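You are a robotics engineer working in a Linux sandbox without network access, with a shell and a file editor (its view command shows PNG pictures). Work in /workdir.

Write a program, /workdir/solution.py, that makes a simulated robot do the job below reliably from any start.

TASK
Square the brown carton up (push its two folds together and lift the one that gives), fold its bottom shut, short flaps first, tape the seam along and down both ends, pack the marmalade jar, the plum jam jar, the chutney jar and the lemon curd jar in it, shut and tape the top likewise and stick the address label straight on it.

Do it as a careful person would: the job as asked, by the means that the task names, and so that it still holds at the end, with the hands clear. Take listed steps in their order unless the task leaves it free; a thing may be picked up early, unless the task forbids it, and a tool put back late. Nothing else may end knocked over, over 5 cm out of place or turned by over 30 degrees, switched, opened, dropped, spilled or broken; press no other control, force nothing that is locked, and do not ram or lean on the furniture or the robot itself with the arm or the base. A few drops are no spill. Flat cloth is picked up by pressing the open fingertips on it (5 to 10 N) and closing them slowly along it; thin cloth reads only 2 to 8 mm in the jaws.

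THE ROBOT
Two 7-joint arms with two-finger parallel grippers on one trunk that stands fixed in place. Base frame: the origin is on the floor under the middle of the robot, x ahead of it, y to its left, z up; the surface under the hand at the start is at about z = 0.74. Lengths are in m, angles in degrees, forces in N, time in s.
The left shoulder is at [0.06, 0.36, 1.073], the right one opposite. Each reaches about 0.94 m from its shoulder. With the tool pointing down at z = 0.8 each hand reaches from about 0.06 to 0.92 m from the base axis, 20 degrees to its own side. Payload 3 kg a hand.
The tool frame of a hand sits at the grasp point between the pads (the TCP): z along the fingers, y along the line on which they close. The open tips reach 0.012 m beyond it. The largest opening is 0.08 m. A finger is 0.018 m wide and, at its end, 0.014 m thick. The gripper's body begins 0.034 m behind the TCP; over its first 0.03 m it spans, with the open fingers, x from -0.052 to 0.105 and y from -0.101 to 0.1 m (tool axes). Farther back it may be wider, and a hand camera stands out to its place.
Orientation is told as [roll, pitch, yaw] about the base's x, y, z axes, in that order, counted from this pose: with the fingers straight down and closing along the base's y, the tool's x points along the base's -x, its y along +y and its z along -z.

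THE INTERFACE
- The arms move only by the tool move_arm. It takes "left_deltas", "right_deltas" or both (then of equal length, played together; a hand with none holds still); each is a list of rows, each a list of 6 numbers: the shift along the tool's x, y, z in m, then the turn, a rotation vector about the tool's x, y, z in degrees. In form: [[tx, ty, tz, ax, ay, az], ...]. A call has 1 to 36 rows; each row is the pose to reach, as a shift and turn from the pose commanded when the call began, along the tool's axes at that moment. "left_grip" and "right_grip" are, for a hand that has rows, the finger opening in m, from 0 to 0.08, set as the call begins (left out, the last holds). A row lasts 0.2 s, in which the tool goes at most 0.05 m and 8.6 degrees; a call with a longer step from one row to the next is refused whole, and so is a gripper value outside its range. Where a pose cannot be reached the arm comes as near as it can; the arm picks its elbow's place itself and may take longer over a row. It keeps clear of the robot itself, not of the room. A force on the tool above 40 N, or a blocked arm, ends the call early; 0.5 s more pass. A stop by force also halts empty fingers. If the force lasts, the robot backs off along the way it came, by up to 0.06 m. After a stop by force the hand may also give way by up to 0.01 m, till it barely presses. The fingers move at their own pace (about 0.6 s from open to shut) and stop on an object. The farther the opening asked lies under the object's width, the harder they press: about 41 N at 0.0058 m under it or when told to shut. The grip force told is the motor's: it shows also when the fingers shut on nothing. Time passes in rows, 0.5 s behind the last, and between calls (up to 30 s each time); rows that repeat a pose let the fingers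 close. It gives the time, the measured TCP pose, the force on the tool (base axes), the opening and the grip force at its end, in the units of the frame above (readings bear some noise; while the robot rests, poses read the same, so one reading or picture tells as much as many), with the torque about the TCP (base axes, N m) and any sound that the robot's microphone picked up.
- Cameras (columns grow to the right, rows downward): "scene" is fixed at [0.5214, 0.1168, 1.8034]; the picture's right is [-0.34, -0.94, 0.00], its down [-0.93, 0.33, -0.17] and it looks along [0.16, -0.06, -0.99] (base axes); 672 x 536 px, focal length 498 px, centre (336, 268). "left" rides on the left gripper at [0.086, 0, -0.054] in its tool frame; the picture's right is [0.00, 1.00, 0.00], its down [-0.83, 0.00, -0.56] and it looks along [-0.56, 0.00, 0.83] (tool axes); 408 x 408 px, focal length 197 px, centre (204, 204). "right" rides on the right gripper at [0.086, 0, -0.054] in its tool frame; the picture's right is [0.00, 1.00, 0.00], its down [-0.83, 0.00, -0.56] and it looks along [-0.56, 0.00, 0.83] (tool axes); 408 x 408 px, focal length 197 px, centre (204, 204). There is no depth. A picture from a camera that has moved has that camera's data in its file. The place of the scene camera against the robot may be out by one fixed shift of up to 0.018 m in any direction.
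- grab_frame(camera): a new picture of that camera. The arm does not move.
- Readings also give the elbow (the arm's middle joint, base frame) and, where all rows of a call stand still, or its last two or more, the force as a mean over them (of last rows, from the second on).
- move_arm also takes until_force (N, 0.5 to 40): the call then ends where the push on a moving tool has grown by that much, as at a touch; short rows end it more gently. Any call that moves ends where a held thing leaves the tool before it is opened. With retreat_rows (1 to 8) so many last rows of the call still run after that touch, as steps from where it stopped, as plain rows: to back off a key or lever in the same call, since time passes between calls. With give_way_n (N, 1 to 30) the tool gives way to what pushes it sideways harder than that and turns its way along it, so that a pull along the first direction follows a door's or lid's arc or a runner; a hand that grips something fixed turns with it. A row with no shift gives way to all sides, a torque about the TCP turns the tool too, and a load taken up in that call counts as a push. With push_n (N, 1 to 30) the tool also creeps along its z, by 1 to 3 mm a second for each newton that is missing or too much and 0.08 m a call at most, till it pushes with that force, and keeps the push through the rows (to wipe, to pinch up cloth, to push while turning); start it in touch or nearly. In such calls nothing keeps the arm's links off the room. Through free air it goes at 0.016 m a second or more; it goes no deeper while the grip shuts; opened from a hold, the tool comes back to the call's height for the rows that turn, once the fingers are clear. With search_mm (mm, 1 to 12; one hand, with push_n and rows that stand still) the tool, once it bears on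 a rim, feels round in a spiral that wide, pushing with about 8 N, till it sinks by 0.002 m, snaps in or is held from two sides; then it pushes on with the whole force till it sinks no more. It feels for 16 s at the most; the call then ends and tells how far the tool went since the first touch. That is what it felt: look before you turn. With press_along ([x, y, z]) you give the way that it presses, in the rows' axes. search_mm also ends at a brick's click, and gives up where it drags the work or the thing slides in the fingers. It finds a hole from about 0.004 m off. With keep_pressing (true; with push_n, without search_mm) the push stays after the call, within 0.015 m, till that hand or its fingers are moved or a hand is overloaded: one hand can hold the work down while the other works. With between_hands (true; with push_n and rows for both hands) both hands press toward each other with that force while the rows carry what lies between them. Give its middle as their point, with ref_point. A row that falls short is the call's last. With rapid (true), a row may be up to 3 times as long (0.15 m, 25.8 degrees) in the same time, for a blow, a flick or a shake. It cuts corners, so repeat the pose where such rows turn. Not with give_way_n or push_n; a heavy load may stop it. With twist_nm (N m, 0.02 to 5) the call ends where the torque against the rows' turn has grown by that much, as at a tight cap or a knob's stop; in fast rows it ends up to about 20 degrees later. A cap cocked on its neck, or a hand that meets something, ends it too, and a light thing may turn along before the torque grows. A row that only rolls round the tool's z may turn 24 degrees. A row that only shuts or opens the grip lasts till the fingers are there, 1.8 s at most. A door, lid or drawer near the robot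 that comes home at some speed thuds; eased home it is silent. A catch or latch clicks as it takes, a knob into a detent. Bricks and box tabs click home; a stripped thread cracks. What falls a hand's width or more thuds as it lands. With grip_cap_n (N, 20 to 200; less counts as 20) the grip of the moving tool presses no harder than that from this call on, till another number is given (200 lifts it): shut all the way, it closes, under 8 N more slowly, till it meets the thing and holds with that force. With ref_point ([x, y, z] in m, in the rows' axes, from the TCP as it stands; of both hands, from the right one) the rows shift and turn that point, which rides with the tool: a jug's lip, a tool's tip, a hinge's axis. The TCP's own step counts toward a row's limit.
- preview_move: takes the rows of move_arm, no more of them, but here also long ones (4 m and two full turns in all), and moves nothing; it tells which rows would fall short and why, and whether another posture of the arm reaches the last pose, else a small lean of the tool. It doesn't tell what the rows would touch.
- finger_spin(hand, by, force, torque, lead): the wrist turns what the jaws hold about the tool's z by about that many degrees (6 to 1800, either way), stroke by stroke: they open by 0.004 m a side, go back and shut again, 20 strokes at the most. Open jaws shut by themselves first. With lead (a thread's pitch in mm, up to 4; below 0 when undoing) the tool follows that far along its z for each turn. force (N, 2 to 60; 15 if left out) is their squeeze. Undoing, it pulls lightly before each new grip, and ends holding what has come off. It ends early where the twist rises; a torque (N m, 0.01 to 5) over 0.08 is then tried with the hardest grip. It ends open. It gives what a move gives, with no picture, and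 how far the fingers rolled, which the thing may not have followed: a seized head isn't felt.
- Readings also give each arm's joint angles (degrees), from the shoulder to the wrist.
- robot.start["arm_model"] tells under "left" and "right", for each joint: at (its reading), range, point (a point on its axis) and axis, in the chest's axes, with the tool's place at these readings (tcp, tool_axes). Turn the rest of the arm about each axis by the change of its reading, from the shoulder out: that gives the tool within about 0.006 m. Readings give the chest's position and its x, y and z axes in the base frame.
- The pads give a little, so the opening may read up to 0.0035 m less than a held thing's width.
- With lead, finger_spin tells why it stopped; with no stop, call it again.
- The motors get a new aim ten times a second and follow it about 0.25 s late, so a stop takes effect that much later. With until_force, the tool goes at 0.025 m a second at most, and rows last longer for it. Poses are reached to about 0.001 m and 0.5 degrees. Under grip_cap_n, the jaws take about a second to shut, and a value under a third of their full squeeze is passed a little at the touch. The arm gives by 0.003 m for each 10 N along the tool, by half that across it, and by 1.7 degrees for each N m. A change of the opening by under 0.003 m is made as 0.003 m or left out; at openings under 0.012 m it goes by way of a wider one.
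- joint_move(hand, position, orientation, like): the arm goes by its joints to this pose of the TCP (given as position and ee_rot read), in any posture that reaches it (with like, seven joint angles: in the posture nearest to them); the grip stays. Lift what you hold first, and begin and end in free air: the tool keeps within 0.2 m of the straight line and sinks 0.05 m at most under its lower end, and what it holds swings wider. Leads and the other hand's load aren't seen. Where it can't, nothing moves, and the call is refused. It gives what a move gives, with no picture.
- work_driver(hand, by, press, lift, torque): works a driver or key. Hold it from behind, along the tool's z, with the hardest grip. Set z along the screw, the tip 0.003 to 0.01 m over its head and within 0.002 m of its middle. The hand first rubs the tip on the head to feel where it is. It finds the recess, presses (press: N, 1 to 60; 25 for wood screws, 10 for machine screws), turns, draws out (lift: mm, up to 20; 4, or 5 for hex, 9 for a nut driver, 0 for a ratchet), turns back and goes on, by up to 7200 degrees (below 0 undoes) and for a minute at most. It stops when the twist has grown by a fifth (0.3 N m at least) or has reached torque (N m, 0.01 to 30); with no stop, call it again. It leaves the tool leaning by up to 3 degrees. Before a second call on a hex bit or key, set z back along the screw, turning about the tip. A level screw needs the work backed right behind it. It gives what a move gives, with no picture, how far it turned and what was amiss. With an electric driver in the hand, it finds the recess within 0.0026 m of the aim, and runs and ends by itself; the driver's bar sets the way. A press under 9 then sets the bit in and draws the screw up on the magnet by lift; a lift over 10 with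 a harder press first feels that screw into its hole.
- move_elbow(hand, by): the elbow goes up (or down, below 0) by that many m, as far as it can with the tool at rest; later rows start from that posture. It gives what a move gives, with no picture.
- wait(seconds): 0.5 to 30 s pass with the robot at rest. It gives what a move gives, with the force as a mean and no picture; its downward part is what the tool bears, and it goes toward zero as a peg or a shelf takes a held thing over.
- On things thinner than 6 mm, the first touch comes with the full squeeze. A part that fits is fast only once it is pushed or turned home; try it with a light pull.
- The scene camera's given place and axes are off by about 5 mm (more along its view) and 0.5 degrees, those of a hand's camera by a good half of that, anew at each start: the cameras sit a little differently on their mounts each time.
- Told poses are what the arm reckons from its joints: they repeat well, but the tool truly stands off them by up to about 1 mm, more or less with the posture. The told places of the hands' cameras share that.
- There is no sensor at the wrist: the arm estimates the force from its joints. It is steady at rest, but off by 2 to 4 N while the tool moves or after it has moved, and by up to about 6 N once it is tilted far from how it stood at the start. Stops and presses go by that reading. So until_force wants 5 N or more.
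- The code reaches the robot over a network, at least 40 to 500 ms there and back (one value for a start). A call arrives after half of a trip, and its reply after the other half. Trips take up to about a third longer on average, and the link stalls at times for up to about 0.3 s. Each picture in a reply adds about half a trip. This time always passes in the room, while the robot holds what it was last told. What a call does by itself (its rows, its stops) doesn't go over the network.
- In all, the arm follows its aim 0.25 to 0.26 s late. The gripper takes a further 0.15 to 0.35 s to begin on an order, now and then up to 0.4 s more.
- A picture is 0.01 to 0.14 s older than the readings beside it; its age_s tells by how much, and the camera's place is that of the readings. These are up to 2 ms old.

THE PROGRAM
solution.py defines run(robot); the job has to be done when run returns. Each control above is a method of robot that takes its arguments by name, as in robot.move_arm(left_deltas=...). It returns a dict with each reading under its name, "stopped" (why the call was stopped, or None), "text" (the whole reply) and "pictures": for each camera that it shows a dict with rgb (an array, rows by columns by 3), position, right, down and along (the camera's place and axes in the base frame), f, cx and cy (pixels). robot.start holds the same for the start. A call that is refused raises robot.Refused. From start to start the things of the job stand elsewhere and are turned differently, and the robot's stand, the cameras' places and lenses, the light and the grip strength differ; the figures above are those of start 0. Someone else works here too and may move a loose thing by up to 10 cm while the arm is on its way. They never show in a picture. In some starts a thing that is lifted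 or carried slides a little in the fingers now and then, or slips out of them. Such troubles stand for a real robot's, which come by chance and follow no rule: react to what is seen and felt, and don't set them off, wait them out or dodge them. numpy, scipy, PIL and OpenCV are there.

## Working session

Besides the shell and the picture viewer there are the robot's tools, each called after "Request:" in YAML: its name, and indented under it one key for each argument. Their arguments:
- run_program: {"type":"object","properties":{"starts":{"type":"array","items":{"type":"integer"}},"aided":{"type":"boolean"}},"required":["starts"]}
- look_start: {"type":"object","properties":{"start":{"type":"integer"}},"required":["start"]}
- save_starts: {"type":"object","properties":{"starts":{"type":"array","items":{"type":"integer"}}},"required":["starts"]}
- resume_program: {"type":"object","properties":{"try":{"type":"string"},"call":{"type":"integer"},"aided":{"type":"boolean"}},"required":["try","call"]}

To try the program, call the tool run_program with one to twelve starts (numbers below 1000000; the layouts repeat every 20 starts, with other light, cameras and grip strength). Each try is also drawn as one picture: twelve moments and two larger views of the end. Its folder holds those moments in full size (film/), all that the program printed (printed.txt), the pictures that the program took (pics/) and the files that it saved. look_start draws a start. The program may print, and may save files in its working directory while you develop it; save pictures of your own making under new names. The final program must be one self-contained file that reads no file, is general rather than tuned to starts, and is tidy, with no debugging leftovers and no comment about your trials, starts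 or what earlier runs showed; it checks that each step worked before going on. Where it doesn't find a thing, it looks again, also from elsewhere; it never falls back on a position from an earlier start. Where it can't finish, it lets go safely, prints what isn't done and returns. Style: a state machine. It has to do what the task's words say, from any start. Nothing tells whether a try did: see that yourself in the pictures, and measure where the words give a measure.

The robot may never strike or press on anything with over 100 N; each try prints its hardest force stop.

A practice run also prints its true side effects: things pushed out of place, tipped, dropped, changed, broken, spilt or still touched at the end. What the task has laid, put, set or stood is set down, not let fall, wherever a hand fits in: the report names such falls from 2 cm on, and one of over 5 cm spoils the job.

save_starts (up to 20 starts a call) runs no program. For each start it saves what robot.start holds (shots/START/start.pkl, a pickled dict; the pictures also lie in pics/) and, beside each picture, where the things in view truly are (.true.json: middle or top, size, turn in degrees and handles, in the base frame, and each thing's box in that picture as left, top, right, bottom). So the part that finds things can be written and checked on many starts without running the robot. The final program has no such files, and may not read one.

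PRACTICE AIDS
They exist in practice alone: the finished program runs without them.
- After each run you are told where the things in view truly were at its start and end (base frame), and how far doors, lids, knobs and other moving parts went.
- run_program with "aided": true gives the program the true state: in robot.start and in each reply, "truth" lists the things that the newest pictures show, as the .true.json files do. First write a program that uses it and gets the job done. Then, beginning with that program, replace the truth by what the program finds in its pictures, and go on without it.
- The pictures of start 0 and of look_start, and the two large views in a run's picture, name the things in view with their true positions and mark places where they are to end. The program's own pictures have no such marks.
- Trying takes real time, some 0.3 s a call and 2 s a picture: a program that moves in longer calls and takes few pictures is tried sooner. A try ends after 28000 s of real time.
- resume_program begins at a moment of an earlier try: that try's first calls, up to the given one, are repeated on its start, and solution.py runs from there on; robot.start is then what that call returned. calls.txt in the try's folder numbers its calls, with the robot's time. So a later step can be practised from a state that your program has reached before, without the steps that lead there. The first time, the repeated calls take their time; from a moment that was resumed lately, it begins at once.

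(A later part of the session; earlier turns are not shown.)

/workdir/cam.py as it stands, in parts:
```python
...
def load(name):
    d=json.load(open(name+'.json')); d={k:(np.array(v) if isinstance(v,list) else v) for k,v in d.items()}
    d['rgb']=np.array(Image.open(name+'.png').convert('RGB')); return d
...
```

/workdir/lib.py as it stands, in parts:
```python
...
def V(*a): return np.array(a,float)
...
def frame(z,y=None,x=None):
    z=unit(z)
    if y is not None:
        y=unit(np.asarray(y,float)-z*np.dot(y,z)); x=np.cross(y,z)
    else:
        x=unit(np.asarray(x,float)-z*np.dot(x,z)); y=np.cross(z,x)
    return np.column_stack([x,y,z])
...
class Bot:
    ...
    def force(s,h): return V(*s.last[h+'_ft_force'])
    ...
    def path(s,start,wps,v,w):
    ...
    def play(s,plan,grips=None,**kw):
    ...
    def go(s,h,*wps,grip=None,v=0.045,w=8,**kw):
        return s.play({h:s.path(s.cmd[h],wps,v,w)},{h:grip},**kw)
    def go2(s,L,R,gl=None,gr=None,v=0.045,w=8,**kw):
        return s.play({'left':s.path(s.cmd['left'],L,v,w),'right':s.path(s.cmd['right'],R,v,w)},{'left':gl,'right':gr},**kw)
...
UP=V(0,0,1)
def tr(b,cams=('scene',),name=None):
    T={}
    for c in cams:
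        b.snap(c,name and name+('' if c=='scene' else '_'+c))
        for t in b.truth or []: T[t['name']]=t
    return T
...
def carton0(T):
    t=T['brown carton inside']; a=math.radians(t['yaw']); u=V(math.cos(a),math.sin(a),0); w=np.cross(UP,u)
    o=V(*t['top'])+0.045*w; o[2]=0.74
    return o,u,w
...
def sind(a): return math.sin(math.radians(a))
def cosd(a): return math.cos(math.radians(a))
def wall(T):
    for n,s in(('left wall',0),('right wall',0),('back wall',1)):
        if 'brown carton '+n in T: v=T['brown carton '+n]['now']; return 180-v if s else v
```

```bash
cd /workdir; ls; cat lib.py
```

```text
__pycache__
cam.py
exp_pinch.py
kin.py
lib.py
mont.py
pics
runs
shots
solution.py
start0
v
import numpy as np, math, json
from scipy.spatial.transform import Rotation as Rot, Slerp
from PIL import Image
R0=np.diag([-1.,1.,-1.])
def rpy(r=0,p=0,y=0): return Rot.from_euler('xyz',[r,p,y],degrees=True).as_matrix()@R0
def to_rpy(R): return Rot.from_matrix(R@R0.T).as_euler('xyz',degrees=True)
def V(*a): return np.array(a,float)
def unit(v): v=np.asarray(v,float); return v/np.linalg.norm(v)
def rot(axis,deg): return Rot.from_rotvec(unit(axis)*math.radians(deg)).as_matrix()
def frame(z,y=None,x=None):
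    z=unit(z)
    if y is not None:
        y=unit(np.asarray(y,float)-z*np.dot(y,z)); x=np.cross(y,z)
    else:
        x=unit(np.asarray(x,float)-z*np.dot(x,z)); y=np.cross(z,x)
    return np.column_stack([x,y,z])
def ang(Ra,Rb): return math.degrees(Rot.from_matrix(Ra.T@Rb).magnitude())
class Bot:
    def __init__(s,robot):
        s.r=robot; s.last=robot.start; s.cmd={}; s.n=0
        for h in('left','right'): s.sync(h)
    def pose(s,h): return V(*s.last[h+'_position']),rpy(*s.last[h+'_ee_rot'])
    def sync(s,h): s.cmd[h]=s.pose(h)
    def force(s,h): return V(*s.last[h+'_ft_force'])
    def gap(s,h): return s.last[h+'_finger_gap']
    def path(s,start,wps,v,w):
        out=[];p0,Ra=start
        for p1,Rb in wps:
            p1=np.asarray(p1,float)
            if Rb is None: Rb=Ra
            n=max(1,math.ceil(np.linalg.norm(p1-p0)/v-1e-6),math.ceil(ang(Ra,Rb)/w-1e-6))
            rv=Rot.from_matrix(Ra.T@Rb).as_rotvec()
            for i in range(1,n+1):
                out.append((p0+(p1-p0)*i/n,Ra@Rot.from_rotvec(rv*i/n).as_matrix()))
            p0,Ra=p1,Rb
        return out
    def rows(s,h,poses):
        p0,Ra=s.cmd[h]
        return [[float(x) for x in list(Ra.T@(p-p0))+list(Rot.from_matrix(Ra.T@R).as_rotvec(degrees=True))] for p,R in poses]
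    def play(s,plan,grips=None,**kw):
        n=max(len(v) for v in plan.values())
        plan={h:v+[v[-1]]*(n-len(v)) for h,v in plan.items()}
        for i in range(0,n,36):
            a={h+'_deltas':s.rows(h,v[i:i+36]) for h,v in plan.items()}
            if grips and i==0:
                for h,g in grips.items():
                    if g is not None: a[h+'_grip']=g
            s.last=s.r.move_arm(**a,**kw)
            if s.last['stopped']:
                print('STOP',s.last['stopped'])
                for h in plan: s.sync(h)
                return s.last
            for h,v in plan.items():
                s.cmd[h]=v[i:i+36][-1]
                p,R=s.pose(h); e=np.linalg.norm(p-s.cmd[h][0]); a=ang(R,s.cmd[h][1])
                if e>0.004 or a>2: print('  off',h,round(e,4),round(a,1))
        return s.last
    def go(s,h,*wps,grip=None,v=0.045,w=8,**kw):
        return s.play({h:s.path(s.cmd[h],wps,v,w)},{h:grip},**kw)
    def go2(s,L,R,gl=None,gr=None,v=0.045,w=8,**kw):
        return s.play({'left':s.path(s.cmd['left'],L,v,w),'right':s.path(s.cmd['right'],R,v,w)},{'left':gl,'right':gr},**kw)
    def grip(s,h,g,n=3,**kw):
        return s.play({h:[s.cmd[h]]*n},{h:g},**kw)
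    def jm(s,h,p,R,**kw):
        s.last=s.r.joint_move(hand=h,position=[float(x) for x in p],orientation=[float(x) for x in to_rpy(R)],**kw); s.sync(h); return s.last
    def snap(s,cam,name=None):
        r=s.r.grab_frame(camera=cam); pic=r['pictures'][cam]
        s.truth=r.get('truth')
        if name:
            Image.fromarray(np.asarray(pic['rgb'],np.uint8)).save(name+'.png')
            json.dump({k:np.asarray(v).tolist() for k,v in pic.items() if k!='rgb'},open(name+'.json','w'))
        return pic
    def show(s,tag='',which='lr',q=False):
        l=s.last
        for h in('left','right'):
            if h[0] in which: print(tag,h[0],l['t'],[round(x,3) for x in l[h+'_position']],'F',l[h+'_ft_force'],'g',l[h+'_finger_gap'],*(['q',[round(x) for x in l[h+'_joint angles']]] if q else []))
CAM=V(0.086,0,-0.054); CAMDIR=unit([-0.56,0,0.83])
def look_pose(target,dist,R):
    return np.asarray(target,float)-R@CAMDIR*dist-R@CAM,R
UP=V(0,0,1)
def tr(b,cams=('scene',),name=None):
    T={}
    for c in cams:
        b.snap(c,name and name+('' if c=='scene' else '_'+c))
        for t in b.truth or []: T[t['name']]=t
    return T
def brief(T,tag=''):
    s=tag
    if 'brown carton' in T: t=T['brown carton']; s+=f" C{t['centre']} yaw{t['yaw']} tilt{t['tilt']}"
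    if 'brown carton inside' in T: t=T['brown carton inside']; s+=f" in{t['top']} {t['yaw']}"
    for n,t in sorted(T.items()):
        if 'now' in t: s+=' '+''.join(w[0] if w!='back' else 'k' for w in n.split()[2:])+':%.0f'%t['now']
    print(s)
def carton0(T):
    t=T['brown carton inside']; a=math.radians(t['yaw']); u=V(math.cos(a),math.sin(a),0); w=np.cross(UP,u)
    o=V(*t['top'])+0.045*w; o[2]=0.74
    return o,u,w
def gunR(t,phi):
    t=unit(t); f=math.radians(phi); gx=-(math.cos(f)*t+math.sin(f)*UP); gy=-math.sin(f)*t+math.cos(f)*UP
    return np.column_stack([gx,gy,np.cross(gx,gy)])
ROLLER=V(0.142,-0.05,0)
def ft(b,h,tag):
    print(tag,b.last[h+'_ft_force'],b.last[h+'_ft_torque'],'gap',b.gap(h),b.last[h+'_grasp_force'],'q',[round(x) for x in b.last[h+'_joint angles']],*[l for l in b.last['text'].split('\n') if 'sound' in l or 'heard' in l])
def gun(T,tag=''):
    t=T.get('red tape gun'); print(tag,{k:v for k,v in (t or {}).items() if k not in('name','size','box')},[t for n,t in T.items() if 'tape' in n and 'gun' not in n])
def sind(a): return math.sin(math.radians(a))
def cosd(a): return math.cos(math.radians(a))
def wall(T):
    for n,s in(('left wall',0),('right wall',0),('back wall',1)):
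        if 'brown carton '+n in T: v=T['brown carton '+n]['now']; return 180-v if s else v
```

```bash
cd /workdir; cat solution.py; cat exp_pinch.py; cat kin.py; cat cam.py; cat mont.py; ls runs
```

```text
import sys,os,time
sys.path.insert(0,'/workdir')
from lib import *
def run(robot):
    b=Bot(robot)
    T={t['name']:t for t in robot.start['truth']}
    o,u,w=carton0(T)
    def RL(t): return frame(z=-UP*cosd(t)+u*sind(t),x=-u)
    RR=RL(15)
    A=o-0.105*u; B=o+0.105*u
    hl=A-0.016*u+UP*0.0135; hr=B+(0.15+0.012)*u+UP*0.0152
    b.go2([(hl+UP*0.15,RL(0)),(hl+UP*.02,RL(0))],[(hr+UP*0.15,RR),(hr+UP*.02,RR)],0,0)
    b.go2([(hl,RL(0))],[(hr,RR)],v=0.01)
    hl=hl+0.004*u
    b.go('left',(hl,None),v=0.004)
    b.go('right',(hr-0.02*u,RR),v=0.004,until_force=6)
    p=b.pose('right')[0]; print((p-B)@u,p[2])
    def st(tag):
        T=tr(b); print(tag,'F',round(b.force('left')@u,1),round(b.force('right')@u,1),b.force('right')[2],'wall',wall(T),'tilt',T.get('brown carton',{}).get('tilt'))
    for k,z in((.004,0),(.004,.006),(.006,.012),(.008,.012),(.010,.012),(.013,.012),(.016,.012),(.016,.024),(.016,.04)):
        b.go('right',(p-k*u+z*UP,RR),v=0.004); st((k,z))
import sys,os,time
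sys.path.insert(0,'/workdir')
from lib import *
def sind(a): return math.sin(math.radians(a))
def cosd(a): return math.cos(math.radians(a))
def run(robot):
    b=Bot(robot)
    T={t['name']:t for t in robot.start['truth']}
    o,u,w=carton0(T)
    def RL(t): return frame(z=-UP*cosd(t)+u*sind(t),x=-u)
    RR=frame(z=-UP+0.08*u,x=-u)
    A=o-0.105*u; B=o+0.105*u
    hl=A-0.016*u+UP*0.0135; hr=B+(0.15+0.014)*u+UP*0.0135
    b.go2([(hl+UP*0.15,RL(0)),(hl+UP*.02,RL(0))],[(hr+UP*0.15,RR),(hr+UP*.02,RR)],0,0)
    b.go2([(hl,RL(0))],[(hr,RR)],v=0.01)
    hl=hl+0.004*u
    b.go('left',(hl,None),v=0.004)
    b.go('right',(hr-0.02*u,RR),v=0.004,until_force=6)
    p=b.pose('right')[0]; r=(p-B)@u; z0=p[2]-0.74
    def arc(a):
        k=np.interp(a,[0,20,35],[0.004,0.008,0.003]); dz=np.interp(a,[20,40],[0,0.008])
        return B+u*(r-k-0.15+0.15*cosd(a))+UP*(z0-dz+0.15*sind(a))
    b.go('right',*[(arc(a),RR) for a in (0,2,4,7,10,14,18,22,26,30,35)],v=0.01); b.show(35); brief(tr(b),'35')
    corner=hl+0.009*u-0.012*UP
    def left(t,s):
        R=RL(t); return corner+s*u+UP*0.018*sind(t)-R@V(-0.009,0,0.012),R
    L=[left(0,s) for s in np.linspace(0,0.09,7)]; Rr=[(arc(35)+s*u,RR) for s in np.linspace(0,0.09,7)]
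    for k in np.linspace(0,1,10):
        L.append(left(25*min(1,1.5*k),0.09)); Rr.append((arc(35+42*k)+0.09*u,RR))
    b.play({'left':L,'right':Rr}); b.show(77); brief(tr(b,name='a77'),'77')
    b.go('right',*[(arc(a)+0.09*u,RR) for a in np.linspace(72,30,7)],(arc(30)+0.1*u+UP*0.15,RR),([0.5,-0.5,1.1],rpy()))
    b.go('left',(b.cmd['left'][0]-0.03*u+0.02*UP,None),(b.cmd['left'][0]-0.05*u+0.2*UP,None))
    T=tr(b,name='rest'); brief(T,'rest')
    o,u,w=carton0({'brown carton inside':{'top':V(*T['brown carton']['centre'])-0.045*w,'yaw':T['brown carton']['yaw']}})
    th=180-T['brown carton back wall']['now']; h=0.15*sind(th)+0.002
    c=o+u*0.15*cosd(th)
    def RP(t): return frame(z=w*sind(t)-UP*cosd(t),x=-u)
    P=c-0.099*w+UP*(h+0.012)
    b.go('left',(P-0.07*w+0.1*UP,RP(30)),(P-0.07*w+0.01*UP,RP(60)),grip=0.08); b.show('pre','l',1)
    b.go('left',(P,RP(60)),v=0.02); b.grip('left',0,5); ft(b,'left','pinch'); brief(tr(b,name='pinch'),'pinch')
    def tip(a):
        lw,lz=-0.226,h+0.003
        return c+w*(0.127-0.17*a/90+lw*cosd(a)+lz*sind(a))+UP*(-lw*sind(a)+lz*cosd(a)+0.008*(1-a/90)),RP(60*(1-a/90))
    for a0,a1 in((0,30),(30,60),(60,90)):
        b.go('left',*[tip(a) for a in np.linspace(a0,a1,7)[1:]]); ft(b,'left',a1); brief(tr(b,name='t%d'%a1),'t%d'%a1)
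    b.grip('left',0.04,4); b.go('left',(b.cmd['left'][0]+0.15*UP,None)); T=tr(b,('scene','left'),'stand'); brief(T,'stand')
    for n,t in T.items():
        if 'flap' in n: print(n,t['pivot'],t['axis'])
import numpy as np,pickle,math
from scipy.spatial.transform import Rotation as Rot
from lib import *
_d=pickle.load(open('/workdir/shots/0/start.pkl','rb'))
def rodr(a,t):
    K=np.array([[0,-a[2],a[1]],[a[2],0,-a[0]],[-a[1],a[0],0]]); return np.eye(3)+math.sin(t)*K+(1-math.cos(t))*K@K
class Arm:
    def __init__(s,h):
        m=_d['arm_model'][h]; s.at=np.radians(m['at']); s.rng=np.radians(m['range']); c=V(0,0,1.073)
        s.pt=np.array(m['point'])+c; s.ax=np.array([unit(a) for a in m['axis']]); s.tcp=V(*m['tcp'])+c; s.R=np.array(m['tool_axes']).T
    def fk(s,q):
        R=np.eye(3);t=np.zeros(3);P=[];A=[]
        for i in range(7):
            P.append(R@s.pt[i]+t);A.append(R@s.ax[i])
            Ri=rodr(s.ax[i],q[i]-s.at[i]); t=R@(s.pt[i]-Ri@s.pt[i])+t; R=R@Ri
        return R@s.tcp+t,R@s.R,np.array(P),np.array(A)
    def ik(s,p,R,q,it=60,center=0.05):
        q=q.copy(); mid=s.rng.mean(1); half=(s.rng[:,1]-s.rng[:,0])/2
        for k in range(it):
            x,Rx,P,A=s.fk(q); e=np.r_[p-x,0.3*Rot.from_matrix(R@Rx.T).as_rotvec()]
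            J=np.vstack([np.cross(A,x-P).T,0.3*A.T]); Ji=J.T@np.linalg.inv(J@J.T+1e-4*np.eye(6))
            n=(q-mid)/half; dq=Ji@e
            if k<it-8: dq+=(np.eye(7)-Ji@J)@(-center*10*n**5)
            dq*=min(1,0.3/max(1e-9,abs(dq).max())); q=np.clip(q+dq,s.rng[:,0],s.rng[:,1])
        x,Rx,P,A=s.fk(q)
        return q,np.linalg.norm(p-x)+0.003*ang(R,Rx)
    def margin(s,q): return np.degrees(np.minimum(q-s.rng[:,0],s.rng[:,1]-q).min())
    def solve(s,p,R,n=8,seed=0):
        g=np.random.default_rng(seed); out=[]
        for k in range(n):
            q0=s.at if k==0 else np.clip(s.at+g.normal(size=7)*[0.7,0.5,0.7,0.3,1.2,0.6,1.5],s.rng[:,0],s.rng[:,1])
            q,e=s.ik(np.asarray(p,float),R,q0)
            if e<0.002: out.append(q)
        return out
    def track(s,poses,q):
        qs=[];worst=0
        for p,R in poses:
            q,e=s.ik(np.asarray(p,float),R,q,it=20); qs.append(q); worst=max(worst,e)
        return np.array(qs),worst
ARM={h:Arm(h) for h in('left','right')}
def deg(q): return np.round(np.degrees(q)).astype(int).tolist()
import json,numpy as np,cv2
from PIL import Image
def load(name):
    d=json.load(open(name+'.json')); d={k:(np.array(v) if isinstance(v,list) else v) for k,v in d.items()}
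    d['rgb']=np.array(Image.open(name+'.png').convert('RGB')); return d
def ray(p,u,v): return p['along']+p['right']*(u-p['cx'])/p['f']+p['down']*(v-p['cy'])/p['f']
def onz(p,u,v,z):
    r=ray(p,u,v); return p['position']+r*(z-p['position'][2])/r[2]
def proj(p,X):
    d=np.asarray(X)-p['position']; w=d@p['along']
    return np.stack([p['cx']+p['f']*(d@p['right'])/w,p['cy']+p['f']*(d@p['down'])/w],-1)
def ortho(p,o,ex,ey,xr,yr,res=0.0005,grid=0.01):
    xs=np.arange(xr[0],xr[1],res); ys=np.arange(yr[1],yr[0],-res)
    X=np.asarray(o)+xs[None,:,None]*np.asarray(ex)+ys[:,None,None]*np.asarray(ey)
    uv=proj(p,X).astype(np.float32)-0.5
    im=cv2.remap(p['rgb'],uv[...,0],uv[...,1],cv2.INTER_CUBIC)
    if grid:
        ov=im.copy()
        for x in np.arange(np.ceil(xr[0]/grid),xr[1]/grid):
            c=int(round((x*grid-xr[0])/res)); cv2.line(ov,(c,0),(c,im.shape[0]),(0,255,255) if x%5==0 else (255,255,255),1)
            if x%5==0: cv2.putText(im,'%d'%(x*grid*1000),(c+2,12),0,0.45,(0,0,255),1);cv2.putText(ov,'%d'%(x*grid*1000),(c+2,12),0,0.45,(0,0,255),1)
        for y in np.arange(np.ceil(yr[0]/grid),yr[1]/grid):
            c=int(round((yr[1]-y*grid)/res)); cv2.line(ov,(0,c),(im.shape[1],c),(0,255,255) if y%5==0 else (255,255,255),1)
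            if y%5==0: cv2.putText(im,'%d'%(y*grid*1000),(2,c-2),0,0.45,(0,0,255),1);cv2.putText(ov,'%d'%(y*grid*1000),(2,c-2),0,0.45,(0,0,255),1)
        im=cv2.addWeighted(im,0.65,ov,0.35,0)
    return im
def save(ims,out,vertical=False):
    if not isinstance(ims,list): ims=[ims]
    if vertical:
        w=max(i.shape[1] for i in ims); M=np.vstack([np.pad(i,((0,4),(0,w-i.shape[1]),(0,0))) for i in ims])
    else:
        h=max(i.shape[0] for i in ims); M=np.hstack([np.pad(i,((0,h-i.shape[0]),(0,4),(0,0))) for i in ims])
    Image.fromarray(M).save(out)
import sys
from PIL import Image
def mont(files,out,cols,scale=1.0,crop=None):
    ims=[Image.open(f).convert('RGB') for f in files]
    if crop: ims=[i.crop(crop) for i in ims]
    ims=[i.resize((int(i.width*scale),int(i.height*scale)),Image.LANCZOS) for i in ims]
    w=max(i.width for i in ims);h=max(i.height for i in ims)
    rows=(len(ims)+cols-1)//cols
    M=Image.new('RGB',(w*cols,h*rows))
    for k,i in enumerate(ims): M.paste(i,((k%cols)*w,(k//cols)*h))
    M.save(out)
if __name__=='__main__':
    mont(sys.argv[4:],sys.argv[1],int(sys.argv[2]),float(sys.argv[3]))
002_start6
003_start6
004_start5
005_start5
006_start5
007_start5
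008_start5
009_start5
010_start5
```

View /workdir/shots/5/pics/000_scene.png

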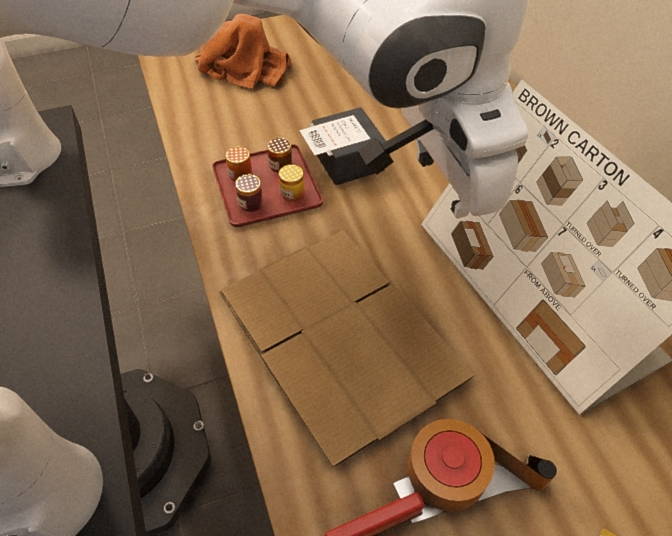

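```bash
cd /workdir; cat runs/006_start5/printed.txt; cat runs/010_start5/printed.txt; cat shots/5/pics/000_scene.true.json | python3 -c "
import json,sys
d=json.load(sys.stdin)
for t in (d if isinstance(d,list) else d.get('things',d)): print(t)"; ls runs/006_start5 runs/006_start5/pics
```

```text
STOP stopped in row 5 (right hand): the force on the tool changed by as much as was asked; the commanded pose now lies on the row's line, as far along as the tool got
0.15470947670114543 0.01429999999999998
pre l 7.4 [0.472, -0.069, 0.753] F [-2.0, 4.4, -0.4] g 0.0
pre r 7.4 [0.556, -0.437, 0.754] F [0.6, -5.9, 1.5] g 0.0
4 l 8.9 [0.471, -0.069, 0.753] F [-2.3, 6.0, 0.1] g 0.0
4 r 8.9 [0.555, -0.436, 0.764] F [1.2, -5.6, -0.8] g 0.0
4 C[0.497, -0.18, 0.745] yaw-77.0 tilt2 kbf:0 ktf:0 kw:178 fbf:0 ftf:0 lbf:0 ltf:0 lw:2
  off right 0.005 0.4
15 l 10.9 [0.471, -0.066, 0.752] F [-2.7, 10.8, 0.9] g 0.0
15 r 10.9 [0.554, -0.432, 0.792] F [2.3, -11.6, -0.4] g 0.0
15 C[0.496, -0.177, 0.751] yaw-77.0 tilt5 kbf:0 ktf:0 kw:178 fbf:0 ftf:0 lbf:0 ltf:0 lw:2 rbf:-0
  off right 0.0044 0.5
42 l 13.8 [0.471, -0.066, 0.752] F [-3.1, 11.2, 1.3] g 0.0
42 r 13.8 [0.547, -0.397, 0.857] F [0.0, -10.1, 5.0] g 0.0
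42 C[0.497, -0.179, 0.742] yaw-77.0 tilt0 kbf:0 ktf:0 kw:138 fbf:0 ftf:0 lbf:0 ltf:0 lw:42 rbf:-0
rel C[0.49, -0.157, 0.742] yaw-77.0 tilt0 kbf:0 ktf:0 kw:170 ltf:-0 lw:10 rbf:-0 rtf:-0 rw:10
70 C[0.49, -0.157, 0.742] yaw-77.0 tilt0 kbf:0 ktf:0 kw:170 ftf:0 lw:10 rbf:-0 rtf:-0 rw:10
90 C[0.49, -0.157, 0.742] yaw-77.0 tilt0 kbf:0 ktf:0 kw:170 fbf:0 ftf:0 lw:10 rbf:-0 rtf:-0 rw:10
110 C[0.49, -0.157, 0.742] yaw-77.0 tilt0 kbf:0 ktf:0 kw:170 fbf:0 ftf:0 ltf:-0 lw:10 rbf:-0 rtf:-0 rw:10
60 C[0.49, -0.157, 0.742] yaw-77.0 tilt0 kbf:0 ktf:0 kw:170 ftf:0 lw:10 rbf:-0 rtf:-0 rw:10
STOP stopped in row 4 (right hand): the force on the tool changed by as much as was asked; the commanded pose now lies on the row's line, as far along as the tool got
0.15401983571984335 0.7553
(0.004, 0) F -5.0 5.8 0.6 wall 2.0 tilt 0
(0.004, 0.006) F -4.8 4.1 0.0 wall 2.0 tilt 1
(0.006, 0.012) F -5.9 6.4 0.0 wall 2.0 tilt 2
(0.008, 0.012) F -8.4 9.1 -0.2 wall 2.0 tilt 2
  off right 0.0049 0.5
(0.01, 0.012) F -11.2 11.6 0.1 wall 2.0 tilt 2
  off right 0.0065 0.6
(0.013, 0.012) F -14.5 15.1 0.2 wall 2.0 tilt 2
  off right 0.0081 0.6
(0.016, 0.012) F -17.5 18.8 0.8 wall 2.0 tilt 2
  off right 0.0072 0.6
(0.016, 0.024) F -17.3 15.3 0.6 wall 2.0 tilt 4
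  off right 0.0063 0.6
(0.016, 0.04) F -14.9 13.3 0.6 wall 2.0 tilt 6
{'name': 'brown carton', 'centre': [0.498, -0.186, 0.742], 'size': [0.21, 0.101, 0.004], 'yaw': -77.0, 'tilt': 0, 'foot_top_z': [0.74, 0.743]}
{'name': 'marmalade jar', 'centre': [0.458, 0.146, 0.771], 'size': [0.047, 0.047, 0.054], 'yaw': -103.0, 'tilt': 0, 'foot_top_z': [0.744, 0.798], 'box': [225, 147, 253, 182]}
{'name': 'brown carton inside', 'top': [0.454, -0.196, 0.818], 'size': [0.198, 0.138], 'yaw': -77.0}
{'name': 'plum jam jar', 'centre': [0.456, 0.064, 0.771], 'size': [0.047, 0.047, 0.054], 'yaw': -94.0, 'tilt': 0, 'foot_top_z': [0.744, 0.798], 'box': [235, 175, 263, 212]}
{'name': 'chutney jar', 'centre': [0.54, 0.145, 0.771], 'size': [0.047, 0.047, 0.054], 'yaw': -85.0, 'tilt': 0, 'foot_top_z': [0.744, 0.798], 'box': [267, 138, 293, 173]}
{'name': 'lemon curd jar', 'centre': [0.538, 0.063, 0.771], 'size': [0.047, 0.047, 0.054], 'yaw': -76.0, 'tilt': 0, 'foot_top_z': [0.744, 0.798], 'box': [279, 165, 305, 202]}
{'name': 'address label', 'centre': [0.644, 0.118, 0.815], 'size': [0.076, 0.114, 0.0], 'yaw': -87.0, 'tilt': 0, 'foot_top_z': [0.814, 0.816], 'box': [300, 116, 370, 155]}
{'name': 'brown carton back top flap', 'centre': [0.617, -0.312, 0.751], 'handles': [[0.646, -0.306, 0.751]], 'moves': 'turns', 'axis': [-0.22, 0.98, 0.0], 'pivot': [0.58, -0.321, 0.751], 'now': 0.0, 'shut_open': [90.0, 0.0], 'box': [357, 284, 474, 401]}
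{'name': 'carton leaflet', 'centre': [0.861, -0.288, 0.873], 'size': [0.42, 0.193, 0.265], 'yaw': -82.0, 'tilt': 0, 'foot_top_z': [0.74, 1.005], 'box': [421, 80, 672, 415]}
{'name': 'brown carton right top flap', 'centre': [0.62, -0.343, 0.744], 'handles': [[0.649, -0.336, 0.744]], 'moves': 'turns', 'axis': [0.22, -0.97, 0.03], 'pivot': [0.583, -0.351, 0.744], 'now': -0.0, 'shut_open': [90.0, 0.0], 'box': [436, 378, 471, 401]}
{'name': 'brown carton back wall', 'centre': [0.531, -0.332, 0.751], 'moves': 'turns', 'axis': [-0.98, -0.22, 0.0], 'pivot': [0.554, -0.434, 0.749], 'now': 178.0, 'shut_open': [90.0, 0.0], 'box': [302, 302, 436, 440]}
{'name': 'label feeder', 'centre': [0.67, 0.12, 0.777], 'size': [0.12, 0.118, 0.075], 'yaw': -87.0, 'tilt': 0, 'foot_top_z': [0.74, 0.815], 'box': [309, 107, 386, 185]}
{'name': 'brown carton front top flap', 'centre': [0.584, -0.166, 0.742], 'handles': [[0.613, -0.16, 0.742]], 'moves': 'turns', 'axis': [0.22, -0.98, 0.0], 'pivot': [0.547, -0.175, 0.742], 'now': 0.0, 'shut_open': [90.0, 0.0], 'box': [344, 231, 391, 303]}
{'name': 'brown carton right wall', 'centre': [0.538, -0.362, 0.744], 'moves': 'turns', 'axis': [-0.98, -0.22, 0.0], 'pivot': [0.521, -0.288, 0.743], 'now': 2.0, 'shut_open': [90.0, 0.0], 'box': [382, 405, 434, 439]}
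{'name': 'brown carton left top flap', 'centre': [0.574, -0.138, 0.748], 'handles': [[0.603, -0.131, 0.748]], 'moves': 'turns', 'axis': [-0.22, 0.97, -0.03], 'pivot': [0.537, -0.146, 0.748], 'now': 0.0, 'shut_open': [90.0, 0.0], 'box': [307, 230, 390, 303]}
{'name': 'brown carton left wall', 'centre': [0.491, -0.156, 0.748], 'moves': 'turns', 'axis': [-0.98, -0.22, 0.0], 'pivot': [0.508, -0.23, 0.749], 'now': 2.0, 'shut_open': [90.0, 0.0], 'box': [259, 246, 353, 330]}
runs/006_start5:
a110.json
a110.png
a15.json
a15.png
a4.json
a4.png
a42.json
a42.png
a60.json
a60.png
a70.json
a70.png
a90.json
a90.png
calls.txt
film
film.png
pics
printed.txt
rel.json
rel.png
solution.py

runs/006_start5/pics:
000_left.json
000_left.png
000_right.json
000_right.png
000_scene.json
000_scene.png
008_scene.json
008_scene.png
010_scene.json
010_scene.png
012_scene.json
012_scene.png
014_scene.json
014_scene.png
016_scene.json
016_scene.png
018_scene.json
018_scene.png
020_scene.json
020_scene.png
022_scene.json
022_scene.png
```

```bash
cd /workdir; cat > solution.py <<'EOF'
import sys,os,time
sys.path.insert(0,'/workdir')
from lib import *
def run(robot):
    b=Bot(robot)
    T={t['name']:t for t in robot.start['truth']}
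    o,u,w=carton0(T)
    def R(t): return frame(z=-UP*cosd(t)+u*sind(t),x=-u)
    A=o-0.105*u; C=o+0.255*u
    # contact point on the finger's side, h above the tip
    def L(t,s,z,h=0.0025): return A+s*u+UP*z-R(t)@V(-0.009,0,0.012-h),R(t)
    def Rr(t,s,z,h=0.006): return C+s*u+UP*z-R(t)@V(0.009,0,0.012-h),R(t)
    def st(tag):
        T=tr(b); print(tag,'F',round(b.force('left')@u,1),round(b.force('right')@u,1),b.force('left')[2],b.force('right')[2],'wall',wall(T),'tilt',T.get('brown carton',{}).get('tilt'),T.get('brown carton',{}).get('centre'))
        return wall(T)
    b.go2([L(0,-.007,.15),L(0,-.007,.02)],[Rr(3,.007,.15),Rr(3,.007,.03)],0,0)
    b.go2([L(0,-.007,.004)],[Rr(3,.007,.009)],v=0.01)
    def to(l,r,k,z): b.go2([L(l,k/2,.004)],[Rr(r,-k/2,.009+z)],v=0.004,w=2)
    for l,r in((6,0),(10,0),(3,0),(6,4),(6,-4),(12,-6)):
        to(l,max(r,0),.0,0); to(l,max(r,0),.010,0); to(l,r,.010,.015)
        if st((l,r,10))<=2.5:
            to(l,r,.018,.015)
            if st((l,r,18))<=2.5:
                to(l,r,.026,.015); st((l,r,26))
        to(l,max(r,0),.008,0)
    to(0,0,-.01,0); st('end')
EOF
```

```text
(no output)
```

Request:
run_program:
  starts: [5]
  aided: true

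```text
start 5: the program ran to its end; ended at 43 s after 48 calls; force stops 0; side effects: none; picture: runs/011_start5/film.png
truly, at the start (base frame, m): brown carton middle [0.498, -0.186, 0.742], turned -77.0 degrees; marmalade jar middle [0.458, 0.146, 0.771], turned -103.0 degrees; brown carton inside top [0.454, -0.196, 0.818], turned -77.0 degrees; plum jam jar middle [0.456, 0.064, 0.771], turned -94.0 degrees; chutney jar middle [0.54, 0.145, 0.771], turned -85.0 degrees; lemon curd jar middle [0.538, 0.063, 0.771], turned -76.0 degrees; address label middle [0.644, 0.118, 0.815], turned -87.0 degrees; brown carton back top flap middle [0.617, -0.312, 0.751], turned to 0.0 degrees (shut 90.0, open 0.0); carton leaflet middle [0.861, -0.288, 0.873], turned -82.0 degrees; brown carton right top flap middle [0.62, -0.343, 0.744], turned to -0.0 degrees (shut 90.0, open 0.0); brown carton back wall middle [0.531, -0.332, 0.751], turned to 178.0 degrees (shut 90.0, open 0.0); label feeder middle [0.67, 0.12, 0.777], turned -87.0 degrees; brown carton front top flap middle [0.584, -0.166, 0.742], turned to 0.0 degrees (shut 90.0, open 0.0); brown carton right wall middle [0.538, -0.362, 0.744], turned to 2.0 degrees (shut 90.0, open 0.0); brown carton left top flap middle [0.574, -0.138, 0.748], turned to 0.0 degrees (shut 90.0, open 0.0); brown carton left wall middle [0.491, -0.156, 0.748], turned to 2.0 degrees (shut 90.0, open 0.0)
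truly, at the end (base frame, m): brown carton middle [0.497, -0.187, 0.742], turned -77.0 degrees; marmalade jar middle [0.458, 0.147, 0.771], turned -103.0 degrees; plum jam jar middle [0.456, 0.066, 0.771], turned -94.0 degrees; chutney jar middle [0.54, 0.145, 0.771], turned -85.0 degrees; lemon curd jar middle [0.538, 0.063, 0.771], turned -76.0 degrees; address label middle [0.644, 0.118, 0.815], turned -87.0 degrees; red tape gun middle [0.54, -0.528, 0.769], turned 3.0 degrees; brown carton left wall middle [0.49, -0.158, 0.748], turned to 2.0 degrees (shut 90.0, open 0.0); brown carton back wall middle [0.531, -0.333, 0.751], turned to 178.0 degrees (shut 90.0, open 0.0); brown carton left top flap middle [0.573, -0.138, 0.748], turned to -0.0 degrees (shut 90.0, open 0.0); brown carton left bottom flap middle [0.407, -0.177, 0.748], turned to 0.0 degrees (shut 90.0, open 0.0); brown carton back top flap middle [0.618, -0.313, 0.751], turned to -0.0 degrees (shut 90.0, open 0.0); brown carton back bottom flap middle [0.445, -0.353, 0.751], turned to -0.0 degrees (shut 90.0, open 0.0); brown carton front top flap middle [0.583, -0.167, 0.742], turned to 0.3 degrees (shut 90.0, open 0.0); brown carton front bottom flap middle [0.41, -0.207, 0.742], turned to 0.2 degrees (shut 90.0, open 0.0); red tray middle [0.498, 0.105, 0.746], turned -91.0 degrees
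truly, parts that move: brown carton back top flap turns from 90 (shut) to 0 (open) degrees: 0 at the start, 0 to 0 on the way, -0 at the end; brown carton right top flap turns from 90 (shut) to 0 (open) degrees: -0 at the start, -0 to -0 on the way, -0 at the end; brown carton back wall turns from 90 (shut) to 0 (open) degrees: 178 at the start, 171.1 to 178 on the way, 178 at the end; brown carton front top flap turns from 90 (shut) to 0 (open) degrees: 0 at the start, 0 to 0.3 on the way, 0.3 at the end; brown carton right wall turns from 90 (shut) to 0 (open) degrees: 2 at the start, 2 to 2.1 on the way, 2.1 at the end; brown carton left top flap turns from 90 (shut) to 0 (open) degrees: 0 at the start, 0 to 0 on the way, -0 at the end; brown carton left wall turns from 90 (shut) to 0 (open) degrees: 2 at the start, 2 to 8.9 on the way, 2 at the end; brown carton left bottom flap turns from 90 (shut) to 0 (open) degrees: 0 at the start, 0 to 0 on the way, 0 at the end
  off left 0.0047 0.5
  off right 0.0054 0.6
  off left 0.0047 0.6
  off right 0.0049 0.6
(6, 0, 10) F -12.9 13.4 3.4 0.2 wall 2.1 tilt 2 [0.497, -0.186, 0.746]
  off left 0.0082 0.8
  off right 0.0088 0.9
(6, 0, 18) F -23.5 21.1 6.5 0.6 wall 6.7 tilt 0 [0.497, -0.187, 0.742]
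  off right 0.004 0.5
  off left 0.0049 0.6
  off right 0.005 0.6
  off left 0.0049 0.6
  off right 0.0048 0.6
(10, 0, 10) F -13.3 13.8 8.1 -1.3 wall 2.0 tilt 1 [0.496, -0.186, 0.749]
  off left 0.0085 1.0
  off right 0.0087 0.9
(10, 0, 18) F -25.0 21.6 12.4 -0.2 wall 2.0 tilt 1 [0.496, -0.186, 0.749]
  off left 0.0114 1.5
  off right 0.0127 1.3
(10, 0, 26) F -32.2 30.7 12.0 1.8 wall 8.9 tilt 2 [0.497, -0.187, 0.745]
  off left 0.0046 0.5
  off left 0.0045 0.4
  off right 0.0054 0.6
  off left 0.0047 0.5
  off right 0.0047 0.5
(3, 0, 10) F -12.4 11.4 3.7 -0.5 wall 2.0 tilt 1 [0.496, -0.186, 0.748]
  off left 0.0083 1.0
  off right 0.0084 0.8
(3, 0, 18) F -23.5 22.0 6.6 1.0 wall 7.9 tilt 1 [0.497, -0.186, 0.744]
  off right 0.0041 0.4
  off left 0.0043 0.6
  off right 0.0053 0.5
  off left 0.0043 0.6
  off right 0.005 0.5
(6, 4, 10) F -11.9 13.9 1.8 0.4 wall 2.0 tilt 1 [0.496, -0.186, 0.748]
  off left 0.0081 1.1
  off right 0.0093 0.8
(6, 4, 18) F -23.2 21.6 4.3 1.1 wall 7.9 tilt 1 [0.497, -0.187, 0.744]
  off right 0.0041 0.4
  off left 0.0046 0.6
  off right 0.005 0.6
  off left 0.0047 0.6
  off right 0.005 0.3
(6, -4, 10) F -12.6 13.1 3.8 0.4 wall 2.0 tilt 1 [0.496, -0.186, 0.749]
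  off left 0.008 1.0
  off right 0.0093 0.7
(6, -4, 18) F -22.1 22.3 7.0 2.0 wall 7.9 tilt 1 [0.497, -0.187, 0.744]
  off right 0.0045 0.5
  off left 0.0048 0.6
  off right 0.005 0.5
  off left 0.0049 0.5
  off right 0.0058 0.7
(12, -6, 10) F -13.2 13.5 7.5 -0.6 wall 2.0 tilt 1 [0.497, -0.186, 0.75]
  off left 0.0083 0.9
  off right 0.0091 1.0
(12, -6, 18) F -23.5 20.8 11.0 1.5 wall 8.6 tilt 2 [0.497, -0.186, 0.745]
  off left 0.0041 0.4
  off right 0.0044 0.5
end F -0.5 -0.1 -1.6 -0.9 wall 2.0 tilt 0 [0.497, -0.187, 0.742]
```

```bash
cd /workdir
sed -i 's/if e>0.004 or a>2:/if e>0.015 or a>3:/' lib.py
cat > solution.py <<'EOF'
import sys,os,time
sys.path.insert(0,'/workdir')
from lib import *
def run(robot):
    b=Bot(robot)
    T={t['name']:t for t in robot.start['truth']}
    o,u,w=carton0(T)
    A=o-0.105*u
    def R(t,s): return frame(z=-UP*cosd(t)+u*sind(t),x=s*u)
    def L(t,s,z,h=0.0025): return A+s*u+UP*z-R(t,-1)@V(-0.009,0,0.012-h),R(t,-1)
    def Rr(t,s,z,h=0.007): return A+s*u+UP*z-R(t,1)@V(-0.009,0,0.012-h),R(t,1)
    def st(tag,name=None):
        T=tr(b,name=name); print(tag,'F',round(b.force('left')@u,1),round(b.force('right')@u,1),b.force('left')[2],b.force('right')[2],'wall',wall(T),'tilt',T.get('brown carton',{}).get('tilt'),T.get('brown carton',{}).get('centre'))
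        return wall(T)
    b.go2([L(5,-.007,.15),L(5,-.007,.02)],[Rr(4,.367,.15),Rr(4,.367,.03)],0,0)
    b.go2([L(5,-.007,.004)],[Rr(4,.367,.009)],v=0.01)
    b.go2([L(5,.005,.004),L(5,.005,.004),L(5,.009,.004)],[Rr(4,.355,.009),Rr(4,.355,.024),Rr(4,.351,.024)],v=0.004)
    st('pop')
    def both(a,press=0):
        k=np.interp(a,[8,20,40,80],[.018,.012,.008,.005]); s=np.interp(a,[20,50],[0,.07]); l=np.interp(a,[8,35,75],[5,5,27]); r=np.interp(a,[8,75,120],[4,42,42])
        g=math.atan2(.15*sind(a),.21+.15*cosd(a)); t=.0035*sind(min(a,90)*.6); kr=k/2-t
        return L(l,s+k/2-t,.004+.018*sind(l-5)),Rr(r,s+.21+(.15-press)*cosd(a)-kr*math.cos(g),.0035+(.15-press)*sind(a)-kr*math.sin(g))
    def seq(As):
        P=[both(a) for a in As]; b.play({'left':[p[0] for p in P],'right':[p[1] for p in P]})
    seq([10,13,16,20,24,28,32,36,40]); st(40)
    seq(range(44,77,4)); st(76,'a76')
    b.go('right',*[both(a,p)[1] for a,p in((77,.002),(78,.004),(79,.006))],v=0.004); st('press')
    p,Rl=b.cmd['left']; b.go('left',(p-0.01*u,Rl),(p-0.02*u+0.03*UP,Rl),(p-0.10*u+0.2*UP,Rl),v=0.02); st('left off','off')
    for a0,a1 in((80,92),(92,105),(105,120)):
        b.go('right',*[both(a,np.interp(a,[80,110],[.006,.002]))[1] for a in np.linspace(a0,a1,4)],v=0.01); st(a1,'a%d'%a1)
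        if a1==92: continue
        b.go('right',*[both(a,0)[1] for a in np.linspace(a1,60,8)],v=0.02); st('rel','rel%d'%a1)
        if a1==105: b.go('right',*[both(a,.004)[1] for a in np.linspace(66,105,8)],v=0.02)
EOF
```

```text
(no output)
```

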